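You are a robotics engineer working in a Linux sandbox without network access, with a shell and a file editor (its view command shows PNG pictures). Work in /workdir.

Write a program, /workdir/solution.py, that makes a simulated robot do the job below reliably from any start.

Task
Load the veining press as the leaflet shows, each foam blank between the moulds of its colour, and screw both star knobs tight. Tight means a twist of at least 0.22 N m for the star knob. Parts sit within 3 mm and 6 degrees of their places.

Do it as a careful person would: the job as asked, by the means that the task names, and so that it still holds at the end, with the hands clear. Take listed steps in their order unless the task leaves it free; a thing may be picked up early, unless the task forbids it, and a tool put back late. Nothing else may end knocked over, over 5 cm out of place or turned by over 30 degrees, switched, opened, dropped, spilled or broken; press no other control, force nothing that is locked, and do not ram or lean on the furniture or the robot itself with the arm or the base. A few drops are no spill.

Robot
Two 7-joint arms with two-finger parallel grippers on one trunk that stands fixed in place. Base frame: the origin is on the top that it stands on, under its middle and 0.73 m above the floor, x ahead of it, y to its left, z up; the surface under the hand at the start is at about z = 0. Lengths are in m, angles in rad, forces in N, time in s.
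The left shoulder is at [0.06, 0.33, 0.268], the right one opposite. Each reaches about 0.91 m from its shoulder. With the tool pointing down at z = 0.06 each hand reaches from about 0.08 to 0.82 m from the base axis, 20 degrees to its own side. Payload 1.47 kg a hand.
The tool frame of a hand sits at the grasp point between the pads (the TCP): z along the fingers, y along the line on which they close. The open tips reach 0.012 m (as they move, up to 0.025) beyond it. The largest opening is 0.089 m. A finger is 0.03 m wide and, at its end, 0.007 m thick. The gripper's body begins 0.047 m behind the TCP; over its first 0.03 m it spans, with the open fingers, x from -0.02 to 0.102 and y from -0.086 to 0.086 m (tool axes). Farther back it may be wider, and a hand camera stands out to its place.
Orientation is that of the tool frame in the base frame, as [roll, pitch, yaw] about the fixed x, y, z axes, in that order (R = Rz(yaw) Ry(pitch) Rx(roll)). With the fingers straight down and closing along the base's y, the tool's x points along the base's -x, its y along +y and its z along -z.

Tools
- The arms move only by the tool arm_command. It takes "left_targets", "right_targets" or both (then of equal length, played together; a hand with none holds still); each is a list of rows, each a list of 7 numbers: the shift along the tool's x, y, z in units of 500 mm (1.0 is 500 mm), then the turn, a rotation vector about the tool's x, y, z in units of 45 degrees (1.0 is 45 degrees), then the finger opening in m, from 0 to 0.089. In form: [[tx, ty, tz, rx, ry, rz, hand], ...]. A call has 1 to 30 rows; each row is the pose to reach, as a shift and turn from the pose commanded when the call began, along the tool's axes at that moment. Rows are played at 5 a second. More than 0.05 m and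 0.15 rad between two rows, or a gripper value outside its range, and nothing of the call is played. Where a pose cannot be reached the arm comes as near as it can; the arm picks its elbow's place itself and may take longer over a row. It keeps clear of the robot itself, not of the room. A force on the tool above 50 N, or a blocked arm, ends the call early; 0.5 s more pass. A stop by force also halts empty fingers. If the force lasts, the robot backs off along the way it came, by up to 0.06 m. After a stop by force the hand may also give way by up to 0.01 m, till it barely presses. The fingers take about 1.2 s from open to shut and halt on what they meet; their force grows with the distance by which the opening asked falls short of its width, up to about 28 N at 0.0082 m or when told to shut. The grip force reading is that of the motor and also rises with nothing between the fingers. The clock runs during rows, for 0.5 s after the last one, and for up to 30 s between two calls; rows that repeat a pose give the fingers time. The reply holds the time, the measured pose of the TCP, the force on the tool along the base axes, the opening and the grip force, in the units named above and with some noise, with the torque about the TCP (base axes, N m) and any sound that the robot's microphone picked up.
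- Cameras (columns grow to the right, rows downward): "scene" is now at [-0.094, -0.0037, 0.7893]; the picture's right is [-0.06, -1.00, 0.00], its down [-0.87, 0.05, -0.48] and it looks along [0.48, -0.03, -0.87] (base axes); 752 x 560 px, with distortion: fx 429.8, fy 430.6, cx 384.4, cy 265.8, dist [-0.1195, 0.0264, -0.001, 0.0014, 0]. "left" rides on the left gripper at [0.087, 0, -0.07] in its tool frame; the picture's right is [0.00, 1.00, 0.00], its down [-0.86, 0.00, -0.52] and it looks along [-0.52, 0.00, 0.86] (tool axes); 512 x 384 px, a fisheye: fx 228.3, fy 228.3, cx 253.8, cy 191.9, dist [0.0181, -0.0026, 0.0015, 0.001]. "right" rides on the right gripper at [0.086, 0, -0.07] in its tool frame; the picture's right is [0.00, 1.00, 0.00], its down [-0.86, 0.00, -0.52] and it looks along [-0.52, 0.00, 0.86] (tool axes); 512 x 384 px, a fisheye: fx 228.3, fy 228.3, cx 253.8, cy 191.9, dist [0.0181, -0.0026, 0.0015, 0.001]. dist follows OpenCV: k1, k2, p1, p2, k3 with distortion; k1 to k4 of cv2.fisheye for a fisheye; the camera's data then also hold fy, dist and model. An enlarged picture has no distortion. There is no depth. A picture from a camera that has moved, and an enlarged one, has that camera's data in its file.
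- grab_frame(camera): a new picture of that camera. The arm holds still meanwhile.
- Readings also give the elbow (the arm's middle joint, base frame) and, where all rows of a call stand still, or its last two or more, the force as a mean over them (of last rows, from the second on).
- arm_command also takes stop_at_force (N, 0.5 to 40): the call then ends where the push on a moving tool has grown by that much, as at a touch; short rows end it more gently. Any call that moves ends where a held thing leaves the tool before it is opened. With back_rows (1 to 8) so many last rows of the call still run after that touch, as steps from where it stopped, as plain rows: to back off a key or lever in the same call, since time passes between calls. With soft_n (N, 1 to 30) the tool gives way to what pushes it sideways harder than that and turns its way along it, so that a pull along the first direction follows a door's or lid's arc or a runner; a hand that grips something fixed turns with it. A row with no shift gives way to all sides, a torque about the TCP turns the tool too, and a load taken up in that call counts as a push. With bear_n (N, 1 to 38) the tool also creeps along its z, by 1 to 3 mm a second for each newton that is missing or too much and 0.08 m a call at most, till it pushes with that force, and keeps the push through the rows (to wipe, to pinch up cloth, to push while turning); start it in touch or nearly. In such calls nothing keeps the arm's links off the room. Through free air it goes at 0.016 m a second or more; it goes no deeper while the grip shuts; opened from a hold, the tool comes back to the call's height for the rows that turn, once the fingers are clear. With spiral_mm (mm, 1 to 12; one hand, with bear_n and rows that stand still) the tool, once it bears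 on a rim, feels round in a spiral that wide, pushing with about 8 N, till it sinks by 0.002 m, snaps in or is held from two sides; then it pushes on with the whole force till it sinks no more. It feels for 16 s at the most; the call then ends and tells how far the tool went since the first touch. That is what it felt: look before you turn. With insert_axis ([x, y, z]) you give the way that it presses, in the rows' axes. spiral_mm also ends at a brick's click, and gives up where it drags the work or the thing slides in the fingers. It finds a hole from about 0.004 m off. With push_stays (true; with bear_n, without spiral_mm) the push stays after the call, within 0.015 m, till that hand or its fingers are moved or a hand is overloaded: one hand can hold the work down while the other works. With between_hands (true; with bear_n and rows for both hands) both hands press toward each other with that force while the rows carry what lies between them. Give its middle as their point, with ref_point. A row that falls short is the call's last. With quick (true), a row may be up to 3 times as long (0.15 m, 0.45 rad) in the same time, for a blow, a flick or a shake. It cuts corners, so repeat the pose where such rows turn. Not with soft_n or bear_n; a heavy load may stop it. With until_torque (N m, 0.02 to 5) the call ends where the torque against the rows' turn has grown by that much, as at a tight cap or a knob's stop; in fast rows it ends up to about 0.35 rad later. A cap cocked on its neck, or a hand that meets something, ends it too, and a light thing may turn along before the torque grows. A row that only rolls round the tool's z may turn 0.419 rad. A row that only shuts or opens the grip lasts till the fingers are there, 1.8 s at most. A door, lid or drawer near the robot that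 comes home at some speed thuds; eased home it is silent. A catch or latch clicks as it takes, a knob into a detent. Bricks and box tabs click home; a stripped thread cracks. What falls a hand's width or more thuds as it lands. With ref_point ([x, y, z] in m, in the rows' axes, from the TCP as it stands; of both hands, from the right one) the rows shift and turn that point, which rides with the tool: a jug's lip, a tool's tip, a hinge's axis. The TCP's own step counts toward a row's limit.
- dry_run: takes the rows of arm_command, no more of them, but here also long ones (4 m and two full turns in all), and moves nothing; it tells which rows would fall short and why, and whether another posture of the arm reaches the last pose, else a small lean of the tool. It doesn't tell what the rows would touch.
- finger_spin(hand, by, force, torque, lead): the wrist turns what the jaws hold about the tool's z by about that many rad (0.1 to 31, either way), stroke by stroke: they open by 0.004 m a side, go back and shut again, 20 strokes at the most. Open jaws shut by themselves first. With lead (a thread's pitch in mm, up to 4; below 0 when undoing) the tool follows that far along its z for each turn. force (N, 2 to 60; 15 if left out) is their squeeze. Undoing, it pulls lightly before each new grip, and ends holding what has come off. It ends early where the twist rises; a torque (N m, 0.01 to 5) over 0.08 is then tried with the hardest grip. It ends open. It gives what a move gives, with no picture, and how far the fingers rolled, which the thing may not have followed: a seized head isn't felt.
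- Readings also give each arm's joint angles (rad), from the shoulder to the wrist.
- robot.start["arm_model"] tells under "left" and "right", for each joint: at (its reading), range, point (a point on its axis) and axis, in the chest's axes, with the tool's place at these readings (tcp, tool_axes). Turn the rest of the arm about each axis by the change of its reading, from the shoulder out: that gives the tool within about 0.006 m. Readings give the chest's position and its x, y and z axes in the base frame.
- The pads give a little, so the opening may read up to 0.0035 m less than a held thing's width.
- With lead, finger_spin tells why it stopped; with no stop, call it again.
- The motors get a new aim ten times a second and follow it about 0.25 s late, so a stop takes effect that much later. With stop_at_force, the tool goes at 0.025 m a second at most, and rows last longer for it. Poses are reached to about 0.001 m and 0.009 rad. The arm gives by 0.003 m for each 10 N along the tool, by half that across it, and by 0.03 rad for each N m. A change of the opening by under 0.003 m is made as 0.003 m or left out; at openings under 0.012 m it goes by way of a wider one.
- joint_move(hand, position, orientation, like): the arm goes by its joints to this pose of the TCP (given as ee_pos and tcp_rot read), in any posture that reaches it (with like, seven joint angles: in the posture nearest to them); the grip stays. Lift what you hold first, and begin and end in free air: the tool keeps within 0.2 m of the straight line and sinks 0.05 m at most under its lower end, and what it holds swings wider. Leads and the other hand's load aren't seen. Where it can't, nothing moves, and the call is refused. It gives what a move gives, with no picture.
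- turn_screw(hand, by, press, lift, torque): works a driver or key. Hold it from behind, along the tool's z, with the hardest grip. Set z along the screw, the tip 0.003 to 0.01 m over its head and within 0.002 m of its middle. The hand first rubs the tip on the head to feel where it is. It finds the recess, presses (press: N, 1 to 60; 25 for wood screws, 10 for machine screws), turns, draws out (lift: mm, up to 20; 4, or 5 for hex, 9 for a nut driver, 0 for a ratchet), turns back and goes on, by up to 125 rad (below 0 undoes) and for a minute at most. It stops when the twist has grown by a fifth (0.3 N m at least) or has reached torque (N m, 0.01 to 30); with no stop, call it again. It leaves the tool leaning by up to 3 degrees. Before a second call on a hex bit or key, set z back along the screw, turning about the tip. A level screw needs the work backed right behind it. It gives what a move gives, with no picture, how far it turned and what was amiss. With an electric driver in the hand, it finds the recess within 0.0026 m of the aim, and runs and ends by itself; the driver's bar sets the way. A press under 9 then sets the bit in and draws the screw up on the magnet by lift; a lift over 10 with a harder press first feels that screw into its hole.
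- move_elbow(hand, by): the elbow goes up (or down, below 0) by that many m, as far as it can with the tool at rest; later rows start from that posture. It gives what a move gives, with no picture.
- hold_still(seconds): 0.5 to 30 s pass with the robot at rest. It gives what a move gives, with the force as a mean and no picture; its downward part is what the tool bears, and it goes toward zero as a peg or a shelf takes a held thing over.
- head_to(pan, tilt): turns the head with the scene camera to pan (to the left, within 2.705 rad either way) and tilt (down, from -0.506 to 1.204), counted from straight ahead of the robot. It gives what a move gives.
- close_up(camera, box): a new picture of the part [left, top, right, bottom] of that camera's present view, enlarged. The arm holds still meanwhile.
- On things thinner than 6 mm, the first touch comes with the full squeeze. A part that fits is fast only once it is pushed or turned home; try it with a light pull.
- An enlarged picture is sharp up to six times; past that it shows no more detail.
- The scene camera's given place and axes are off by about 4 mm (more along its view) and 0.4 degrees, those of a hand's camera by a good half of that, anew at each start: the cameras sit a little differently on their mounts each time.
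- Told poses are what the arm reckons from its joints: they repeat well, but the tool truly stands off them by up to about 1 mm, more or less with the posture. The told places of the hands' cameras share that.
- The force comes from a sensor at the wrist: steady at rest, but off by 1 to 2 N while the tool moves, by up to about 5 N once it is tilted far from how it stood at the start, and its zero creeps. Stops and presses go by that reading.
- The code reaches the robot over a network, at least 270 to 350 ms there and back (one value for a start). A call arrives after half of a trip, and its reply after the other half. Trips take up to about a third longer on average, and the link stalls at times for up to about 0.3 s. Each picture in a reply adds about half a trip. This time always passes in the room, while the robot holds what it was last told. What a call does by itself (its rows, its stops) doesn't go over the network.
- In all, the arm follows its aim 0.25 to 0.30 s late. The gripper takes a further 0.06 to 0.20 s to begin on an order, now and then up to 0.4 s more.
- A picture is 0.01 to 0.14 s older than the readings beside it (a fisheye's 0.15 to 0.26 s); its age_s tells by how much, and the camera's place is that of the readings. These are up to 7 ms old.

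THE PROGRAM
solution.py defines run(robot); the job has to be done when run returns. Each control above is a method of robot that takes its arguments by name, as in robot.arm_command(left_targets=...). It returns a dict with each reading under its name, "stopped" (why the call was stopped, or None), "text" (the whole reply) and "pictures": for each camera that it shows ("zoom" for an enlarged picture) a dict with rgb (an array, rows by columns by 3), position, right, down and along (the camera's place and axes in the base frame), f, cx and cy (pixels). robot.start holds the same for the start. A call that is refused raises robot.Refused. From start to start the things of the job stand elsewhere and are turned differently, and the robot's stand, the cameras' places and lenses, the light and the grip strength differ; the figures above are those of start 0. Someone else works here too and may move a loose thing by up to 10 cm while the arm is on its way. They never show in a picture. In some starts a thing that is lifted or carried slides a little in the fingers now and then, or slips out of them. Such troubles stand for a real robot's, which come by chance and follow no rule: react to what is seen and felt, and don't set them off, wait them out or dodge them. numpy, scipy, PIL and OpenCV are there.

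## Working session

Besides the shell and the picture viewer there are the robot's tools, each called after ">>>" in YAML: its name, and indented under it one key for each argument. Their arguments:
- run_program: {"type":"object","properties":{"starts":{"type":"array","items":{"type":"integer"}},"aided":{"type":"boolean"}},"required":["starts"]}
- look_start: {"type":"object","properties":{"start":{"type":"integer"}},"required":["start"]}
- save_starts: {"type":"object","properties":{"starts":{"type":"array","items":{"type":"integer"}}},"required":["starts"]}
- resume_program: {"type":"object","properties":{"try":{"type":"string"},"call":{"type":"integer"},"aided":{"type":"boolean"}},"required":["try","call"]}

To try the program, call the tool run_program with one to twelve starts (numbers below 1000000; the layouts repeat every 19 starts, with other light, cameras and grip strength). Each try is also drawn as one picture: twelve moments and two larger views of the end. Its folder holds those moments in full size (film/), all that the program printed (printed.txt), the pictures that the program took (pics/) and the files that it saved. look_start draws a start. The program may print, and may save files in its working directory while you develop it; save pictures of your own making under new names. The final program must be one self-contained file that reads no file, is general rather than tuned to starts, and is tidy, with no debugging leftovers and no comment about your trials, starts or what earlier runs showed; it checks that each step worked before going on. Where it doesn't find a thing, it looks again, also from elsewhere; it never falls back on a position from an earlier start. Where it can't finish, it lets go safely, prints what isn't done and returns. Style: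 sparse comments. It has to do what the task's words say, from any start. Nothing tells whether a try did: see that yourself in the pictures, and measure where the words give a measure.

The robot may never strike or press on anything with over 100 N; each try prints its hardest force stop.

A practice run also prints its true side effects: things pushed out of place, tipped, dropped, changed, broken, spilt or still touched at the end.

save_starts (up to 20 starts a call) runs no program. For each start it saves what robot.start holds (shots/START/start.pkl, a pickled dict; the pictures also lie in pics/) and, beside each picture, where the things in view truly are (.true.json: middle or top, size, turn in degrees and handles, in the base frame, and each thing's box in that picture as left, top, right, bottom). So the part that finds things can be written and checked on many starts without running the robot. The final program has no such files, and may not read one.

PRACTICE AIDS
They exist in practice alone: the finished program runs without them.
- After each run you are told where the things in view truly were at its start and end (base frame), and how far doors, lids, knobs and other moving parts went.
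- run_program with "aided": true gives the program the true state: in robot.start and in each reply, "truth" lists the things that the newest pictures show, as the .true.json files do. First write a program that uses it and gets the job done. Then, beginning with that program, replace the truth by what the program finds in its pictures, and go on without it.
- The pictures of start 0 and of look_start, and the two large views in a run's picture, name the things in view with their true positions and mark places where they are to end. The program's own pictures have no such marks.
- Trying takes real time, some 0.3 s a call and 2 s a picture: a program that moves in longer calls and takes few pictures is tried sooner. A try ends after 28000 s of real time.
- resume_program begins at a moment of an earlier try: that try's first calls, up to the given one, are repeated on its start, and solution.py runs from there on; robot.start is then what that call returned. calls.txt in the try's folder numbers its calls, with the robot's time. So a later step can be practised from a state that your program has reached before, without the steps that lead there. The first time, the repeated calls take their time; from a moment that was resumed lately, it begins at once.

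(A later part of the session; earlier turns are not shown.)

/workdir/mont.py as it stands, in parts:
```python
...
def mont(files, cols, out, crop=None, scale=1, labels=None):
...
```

```bash
cd /workdir && cat dev.py && cat meas.py && cat mont.py && cat m_parts.py && ls shots/1 shots/1/pics && cat shots/1/pics/*scene*.true.json | head -150
```

```text
import json, pickle, numpy as np, cv2
from mont import mont
def loadpic(path):
    path=path[:-4] if path.endswith('.png') else path
    p=json.load(open(path+'.json'))
    for k in ('position','right','down','along'): p[k]=np.array(p[k],float)
    p['rgb']=cv2.imread(path+'.png')[:,:,::-1].copy()
    return p
def proj(p,X):
    X=np.asarray(X,float); d=X-p['position']
    x,y,z=d@p['right'],d@p['down'],d@p['along']
    m=p.get('model')
    if m=='fisheye':
        r=np.hypot(x,y)+1e-12; t=np.arctan2(r,z); k=p['dist']
        s=t*(1+k[0]*t**2+k[1]*t**4+k[2]*t**6+k[3]*t**8)/r
        a,b=x*s,y*s
    else:
        a,b=x/z,y/z
        if m=='radial':
            k=p['dist']; r2=a*a+b*b; g=1+k[0]*r2+k[1]*r2*r2+k[4]*r2**3
            a,b=a*g+2*k[2]*a*b+k[3]*(r2+2*a*a), b*g+k[2]*(r2+2*b*b)+2*k[3]*a*b
    return np.stack([p['f']*a+p['cx'],p.get('fy',p['f'])*b+p['cy']],-1)
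def ortho(p,x0,x1,y0,y1,z,res):
    xs=np.arange(x1,x0,-res); ys=np.arange(y1,y0,-res)
    X=np.stack(np.broadcast_arrays(xs[:,None],ys[None,:],z),-1)
    uv=proj(p,X).astype(np.float32)
    return cv2.remap(p['rgb'],uv[...,0],uv[...,1],cv2.INTER_CUBIC)
from dev import *
from scipy.spatial.transform import Rotation as Rot
from scipy.optimize import least_squares
from scipy.ndimage import map_coordinates
def fixed(p,c):
    q=dict(p); A=np.array([p['right'],p['down'],p['along']]).T
    u,_,vt=np.linalg.svd(A); A=u@vt
    q['position']=p['position']+A@c[:3]; A=A@Rot.from_rotvec(c[3:6]).as_matrix()
    q['right'],q['down'],q['along']=A.T; return q
def samples(segs,step=0.002):
    P=[];T=[]
    for a,b,n in segs:
        a=np.array(a,float);b=np.array(b,float)
        for k in range(n): P.append(a+(b-a)*(k+1)/(n+1)); T.append((b-a)/np.linalg.norm(b-a))
    return np.array(P),np.array(T)
def edges(p,P,T,reach):
    if 'img' not in p: p['img']=cv2.GaussianBlur(p['rgb'].astype(np.float32),(0,0),0.8)
    uv=proj(p,P); t=proj(p,P+T*1e-4)-uv; t/=np.linalg.norm(t,axis=1)[:,None]+1e-12; n=t[:,::-1]*[1,-1]
    s=np.arange(-reach-1,reach+1.01,0.5)
    prof=0
    for o in (-2,-1,0,1,2):
        g=(uv[:,None]+n[:,None]*s[None,:,None]+o*t[:,None]).astype(np.float32)
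        prof=prof+cv2.remap(p['img'],g[...,0],g[...,1],cv2.INTER_CUBIC,borderMode=cv2.BORDER_REPLICATE)/5
    G=np.linalg.norm(prof[:,2:]-prof[:,:-2],axis=2); s=s[1:-1]
    pk=(G[:,1:-1]>=G[:,2:])&(G[:,1:-1]>G[:,:-2])
    k=np.argmax(G[:,1:-1]*pk*np.exp(-0.5*(s[1:-1]/reach*1.5)**2),1)+1; i=np.arange(len(k))
    a,b,c=G[i,k-1],G[i,k],G[i,k+1]
    off=s[k]+0.25*(a-c)/np.minimum(a-2*b+c,-1e-6)
    H,W=p['rgb'].shape[:2]
    ok=(b>2.5)&(uv>4).all(1)&(uv<[W-5,H-5]).all(1)&(abs(off)<reach)
    return uv+n*off[:,None],n,ok
def loop(pts,z,n=8): return [((*a,z),(*b,z),n) for a,b in zip(pts,list(pts[1:])+[pts[0]])]
def rect(cx,cy,a,b): return [(cx-a,cy-b),(cx+a,cy-b),(cx+a,cy+b),(cx-a,cy+b)]
def sym(h):
    h=[tuple(v) for v in h]; return h+[(x,-y) for x,y in h[::-1] if abs(y)>1e-9]
def solve(model,x0,views,reaches,free=None):
    x=np.array(x0,float); free=np.arange(len(x)) if free is None else np.array(free)
    for reach in reaches:
        obs=[]
        for i in range(len(views)):
            p,P,T=model(x,i); obs.append(edges(p,P,T,reach))
        def res(y):
            xx=x.copy(); xx[free]=y; out=[]
            for i,(uv,n,ok) in enumerate(obs):
                p,P,T=model(xx,i); out.append((((proj(p,P)-uv)*n).sum(1))[ok])
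            return np.concatenate(out)
        r=least_squares(res,x[free],loss='cauchy',f_scale=max(0.3,reach/8),x_scale=1e-3,max_nfev=15); x[free]=r.x
    print('median |res| px',np.median(abs(r.fun)),'inl',np.mean(abs(r.fun)<0.7))
    return x
def draw(p,P,s=2):
    im=cv2.resize(p['rgb'][:,:,::-1],None,fx=s,fy=s,interpolation=cv2.INTER_CUBIC)
    for u in (proj(p,P)+0.5)*s-0.5:
        if abs(u).max()<5000: cv2.circle(im,tuple(np.round(u*16).astype(int)),16,(0,255,255),-1,cv2.LINE_AA,4)
    return im
def grid(p,c,half,z,res=0.0001,gain=1.3):
    o=ortho(p,c[0]-half[0],c[0]+half[0],c[1]-half[1],c[1]+half[1],z,res)[:,:,::-1]
    o=np.clip(o*gain,0,255).astype(np.uint8).copy()
    for k in range(-20,21):
        v=int(round((half[0]-k*0.01)/res)); u=int(round((half[1]-k*0.01)/res))
        cv2.line(o,(0,v),(12,v),(0,255,255)); cv2.line(o,(u,0),(u,12),(0,255,255))
    return o
import sys, cv2, numpy as np
def mont(files, cols, out, crop=None, scale=1, labels=None):
    ims=[]
    for i,f in enumerate(files):
        im=cv2.imread(f) if isinstance(f,str) else f
        if crop: im=im[crop[1]:crop[3],crop[0]:crop[2]]
        im=cv2.resize(im,None,fx=scale,fy=scale,interpolation=cv2.INTER_CUBIC if scale>1 else cv2.INTER_AREA)
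        if labels: cv2.putText(im,str(labels[i]),(4,16),0,0.55,(0,255,255),2)
        ims.append(im)
    h=max(i.shape[0] for i in ims); w=max(i.shape[1] for i in ims)
    rows=(len(ims)+cols-1)//cols
    M=np.zeros((rows*h,cols*w,3),np.uint8)
    for k,im in enumerate(ims):
        M[(k//cols)*h:(k//cols)*h+im.shape[0],(k%cols)*w:(k%cols)*w+im.shape[1]]=im
    cv2.imwrite(out,M)
from m_base import *
x=np.load('c1.npy'); c=x[:6]
lw=x[12:20]/1.0045; pw=x[20:28]/1.0045
def place(P,T,y):
    R=Rot.from_rotvec([0,0,y[3]]).as_matrix(); return P@R.T+y[:3],T@R.T
def circ(r,z,n=24,cx=0,cy=0):
    a=np.arange(n)*2*np.pi/n; return np.stack([cx+r*np.cos(a),cy+r*np.sin(a),a*0+z],1),np.stack([-np.sin(a),np.cos(a),a*0],1)
ims=[]
def run(name,ids,f,y0,stage,c=c):
    V=L(*ids)
    def m(y,i):
        P,T=f(y,i); return (fixed(V[i],c),*place(P,T,y))
    y=solve(m,y0,V,[20,12,8],free=stage); y=solve(m,y,V,[6,3,2]); print(name,np.round(y*1000,2))
    for i in range(len(V)): ims.append(draw(*m(y,i)[:2],s=1))
    return y
def top(i,z=0):
    s=loop(rect(0,0,0.029,0.024),z,10); return s
run('petal blank',(40,42),lambda y,i:samples(loop(shape(y[4],y[5:13]),0,3)),[0.389,0.19,0.018,0,0.0225,*(pw-0.0005)],[0,1,2,3])
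run('leaf blank',(45,47),lambda y,i:samples(loop(shape(y[4],y[5:13]),0,3)),[0.289,0.19,0.018,0,0.0225,*(lw-0.0005).clip(1e-4)],[0,1,2,3])
run('leaf lower',(49,52),lambda y,i:samples(loop(rect(0,0,y[13],y[14]),0,10)+loop(shape(y[4],y[5:13]),0,3)),[0.289,0.355,0.024,0,0.0245,*(lw+0.0015),0.029,0.024],[0,1,2,3])
run('petal lower',(54,56),lambda y,i:samples(loop(rect(0,0,y[13],y[14]),0,10)+loop(shape(y[4],y[5:13]),0,3)),[0.389,0.355,0.024,0,0.0245,*(pw+0.0015),0.029,0.024],[0,1,2,3])
run('petal upper',(59,61),lambda y,i:samples(loop(rect(0,0,y[13],y[14]),0,10)+loop(shape(y[4],y[5:13]),0,3)),[0.389,0.27,0.025,0,0.023,*(pw),0.029,0.024],[0,1,2,3])
run('leaf upper',(63,66),lambda y,i:samples(loop(rect(0,0,y[13],y[14]),0,10)+loop(shape(y[4],y[5:13]),0,3)),[0.275,0.281,0.025,np.radians(77),0.023,*(lw),0.029,0.024],[0,1,2,3])
mont(ims,4,'m1.png',scale=0.8)
z=np.zeros(6)
o=[grid(loadpic(d+'090_zoom'),[0.389,-0.34],[0.025,0.025],0.026),grid(loadpic(d+'085_zoom'),[0.389,-0.255],[0.025,0.025],0.019),grid(loadpic(d+'092_zoom'),[0.472,-0.138],[0.025,0.025],0.038),grid(loadpic(d+'093_zoom'),[0.479,-0.095],[0.03,0.025],0.028)]
mont(o,4,'m2.png',scale=0.9)
shots/1:
pics
start.pkl

shots/1/pics:
000_left.json
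000_left.png
000_left.true.json
000_right.json
000_right.png
000_right.true.json
000_scene.json
000_scene.png
000_scene.true.json
{"time_s": 0.0, "things": [{"name": "lower leaf mould", "centre": [0.289, 0.355, 0.015], "size": [0.048, 0.058, 0.018], "yaw": -90.0, "tilt": 0, "foot_top_z": [0.006, 0.024], "box": [194, 287, 222, 316]}, {"name": "leaf blank", "centre": [0.289, 0.19, 0.017], "size": [0.029, 0.045, 0.002], "yaw": -90.0, "tilt": 0, "foot_top_z": [0.016, 0.018], "box": [275, 287, 288, 306]}, {"name": "upper leaf mould", "centre": [0.275, 0.281, 0.016], "size": [0.048, 0.058, 0.019], "yaw": -13.0, "tilt": 0, "foot_top_z": [0.006, 0.025], "box": [223, 291, 256, 318]}, {"name": "stop sleeve", "centre": [0.248, -0.288, 0.022], "size": [0.018, 0.018, 0.032], "yaw": -133.0, "tilt": 0, "foot_top_z": [0.006, 0.038], "box": [494, 291, 507, 304]}, {"name": "thick washer", "centre": [0.289, -0.255, 0.017], "size": [0.024, 0.024, 0.005], "yaw": -90.0, "tilt": 0, "foot_top_z": [0.014, 0.019], "box": [476, 277, 487, 288]}, {"name": "lower petal mould", "centre": [0.389, 0.355, 0.015], "size": [0.048, 0.058, 0.018], "yaw": -90.0, "tilt": 0, "foot_top_z": [0.006, 0.024], "box": [201, 249, 227, 275]}, {"name": "petal blank", "centre": [0.389, 0.19, 0.017], "size": [0.033, 0.045, 0.002], "yaw": -90.0, "tilt": 0, "foot_top_z": [0.016, 0.018], "box": [276, 249, 291, 266]}, {"name": "upper petal mould", "centre": [0.389, 0.27, 0.016], "size": [0.048, 0.058, 0.019], "yaw": -90.0, "tilt": 0, "foot_top_z": [0.006, 0.025], "box": [237, 247, 261, 273]}, {"name": "stop sleeve", "centre": [0.472, -0.138, 0.022], "size": [0.018, 0.018, 0.032], "yaw": 176.0, "tilt": 0, "foot_top_z": [0.006, 0.038], "box": [415, 211, 424, 225]}, {"name": "thick washer", "centre": [0.389, -0.255, 0.017], "size":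 [0.024, 0.024, 0.005], "yaw": -90.0, "tilt": 0, "foot_top_z": [0.014, 0.019], "box": [468, 241, 478, 250]}, {"name": "press bar", "centre": [0.479, 0.0, 0.022], "size": [0.23, 0.052, 0.012], "yaw": -90.0, "tilt": 0, "foot_top_z": [0.016, 0.028], "box": [316, 207, 412, 233]}, {"name": "star knob", "centre": [0.289, -0.34, 0.016], "size": [0.034, 0.039, 0.02], "yaw": -90.0, "tilt": 0, "foot_top_z": [0.006, 0.026], "box": [510, 272, 528, 288]}, {"name": "star knob", "centre": [0.389, -0.34, 0.016], "size": [0.034, 0.039, 0.02], "yaw": -90.0, "tilt": 0, "foot_top_z": [0.006, 0.026], "box": [499, 235, 517, 250]}, {"name": "press leaflet", "centre": [0.639, 0.0, 0.133], "size": [0.42, 0.193, 0.265], "yaw": -90.0, "tilt": 0, "foot_top_z": [0.0, 0.265], "box": [271, 74, 449, 210]}, {"name": "press project board", "centre": [0.374, 0.0, 0.009], "size": [0.8, 0.32, 0.018], "yaw": -90.0, "tilt": 0, "foot_top_z": [0.0, 0.018], "box": [186, 198, 550, 337]}, {"name": "press base", "centre": [0.334, 0.0, 0.046], "size": [0.235, 0.085, 0.079], "yaw": -90.0, "tilt": 0, "foot_top_z": [0.006, 0.085], "box": [314, 253, 420, 295]}]}
```

View /workdir/start0/pics/000_scene.png

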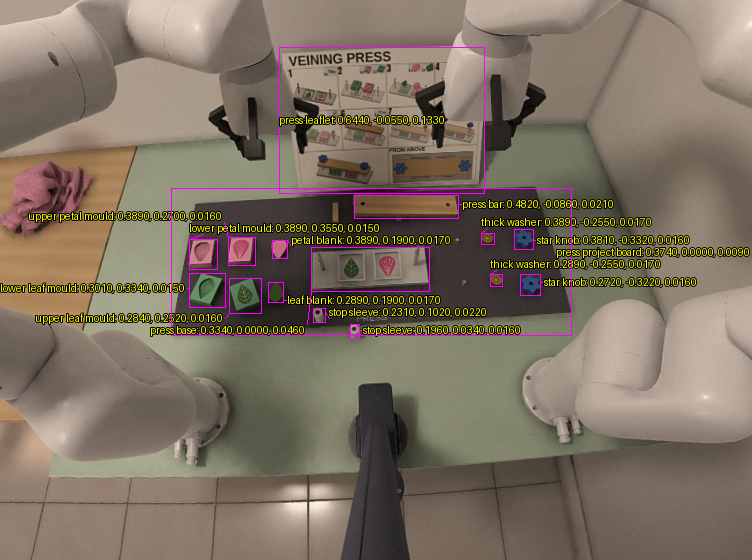

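```bash
cd /workdir && python -c "
from mont import mont
mont([f'shots/{i}/pics/000_scene.png' for i in range(19)],4,'m1.png',crop=(120,150,640,400),labels=list(range(19)))
" && ls runs/002*/pics | head -50 && cat runs/002*/calls.txt | head -30
```

```text
000_left.json
000_left.png
000_right.json
000_right.png
000_scene.json
000_scene.png
003_scene.json
003_scene.png
004_zoom.json
004_zoom.png
005_zoom.json
005_zoom.png
006_zoom.json
006_zoom.png
007_zoom.json
007_zoom.png
008_zoom.json
008_zoom.png
009_zoom.json
009_zoom.png
010_zoom.json
010_zoom.png
011_zoom.json
011_zoom.png
1 2.0 s joint_move
2 3.8 s joint_move
3 4.1 s grab_frame
4 4.6 s close_up
5 5.1 s close_up
6 5.6 s close_up
7 6.1 s close_up
8 6.5 s close_up
9 7.0 s close_up
10 7.4 s close_up
11 7.9 s close_up
```

View /workdir/m1.png

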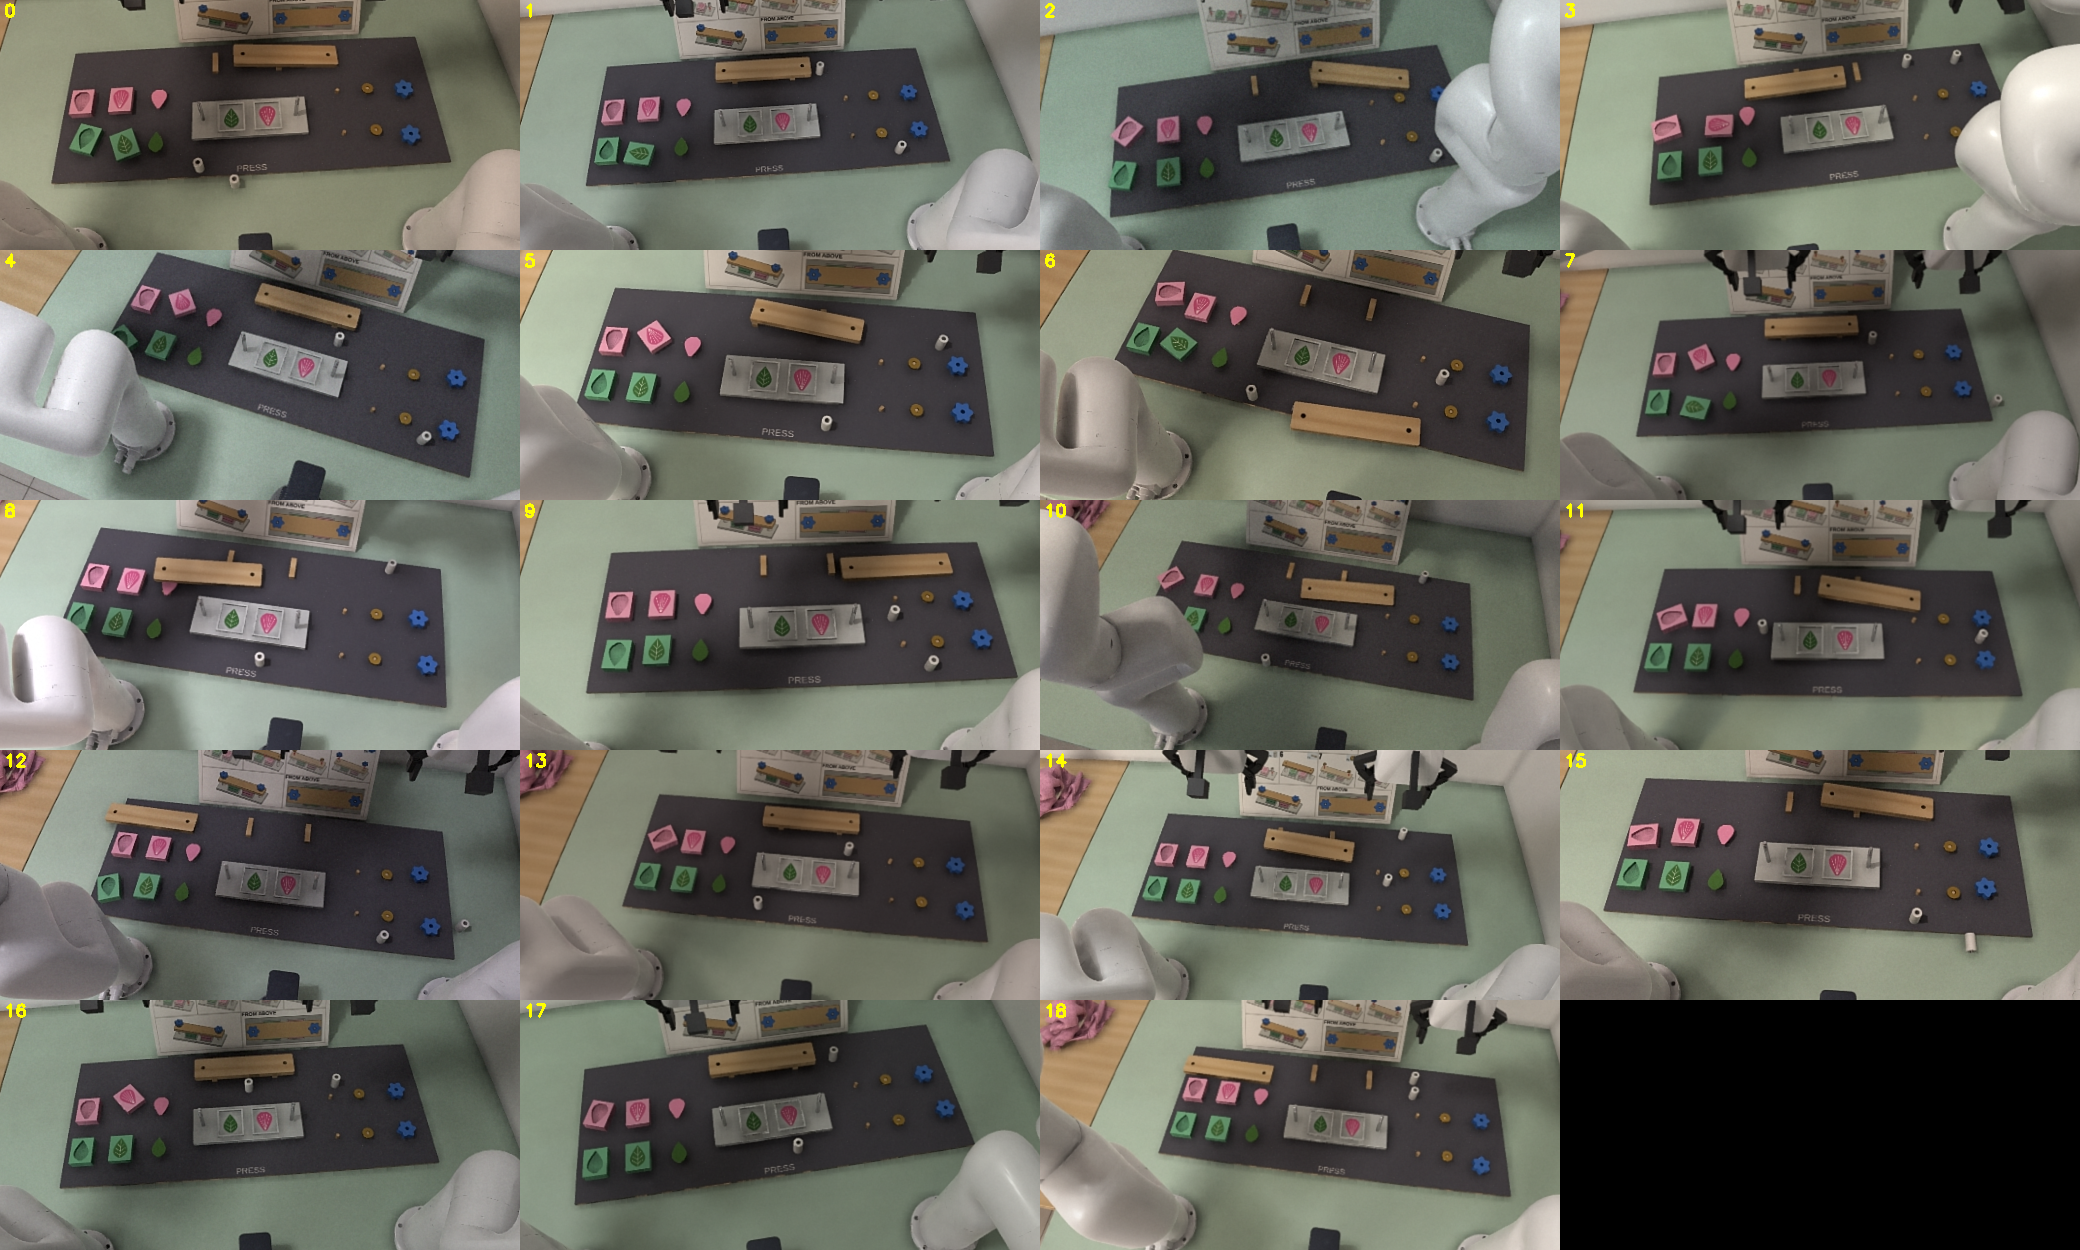

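```bash
cd /workdir && python -c "
from mont import mont
import glob
mont(sorted(glob.glob('runs/002*/pics/0*_zoom.png'))+glob.glob('runs/002*/pics/003_scene.png'),3,'m1.png',scale=0.85)
f=sorted(glob.glob('runs/003*/pics/0*_zoom.png'))
mont(f,8,'m2.png',scale=0.5,labels=[x[-12:-9] for x in f])
f=sorted(glob.glob('runs/004*/pics/0*_zoom.png'))+sorted(glob.glob('runs/006*/pics/0*_zoom.png'))
mont(f,8,'m3.png',scale=0.5,labels=[x[5:8]+' '+x[-12:-9] for x in f])
"; cat runs/002*/pics/004_zoom.json; cat runs/002*/pics/003_scene.json; cat runs/002*/pics/000_left.json
```

```text
{"position": [-0.094, -0.0037, 0.7893], "right": [-0.0555, -0.9985, 0.0], "down": [-0.8732, 0.0486, -0.4849], "along": [0.4841, -0.0269, -0.8746], "f": 1348.7, "cx": 375.0, "cy": 752.1, "age_s": 0.049}{"position": [-0.094, -0.0037, 0.7893], "right": [-0.0556, -0.9985, 0.0], "down": [-0.8732, 0.0486, -0.4849], "along": [0.4841, -0.027, -0.8746], "f": 429.8, "cx": 384.4, "cy": 265.8, "fy": 430.6, "dist": [-0.1195, 0.0264, -0.001, 0.0014, 0], "model": "radial", "age_s": 0.046}{"position": [0.3497, 0.149, 0.3398], "right": [0.0002, 1.0, 0.0027], "down": [0.8552, -0.0016, 0.5182], "along": [0.5182, 0.0023, -0.8552], "f": 228.3, "cx": 253.8, "cy": 191.9, "fy": 228.3, "dist": [0.0181, -0.0026, 0.0015, 0.001], "model": "fisheye", "age_s": 0.229}
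```

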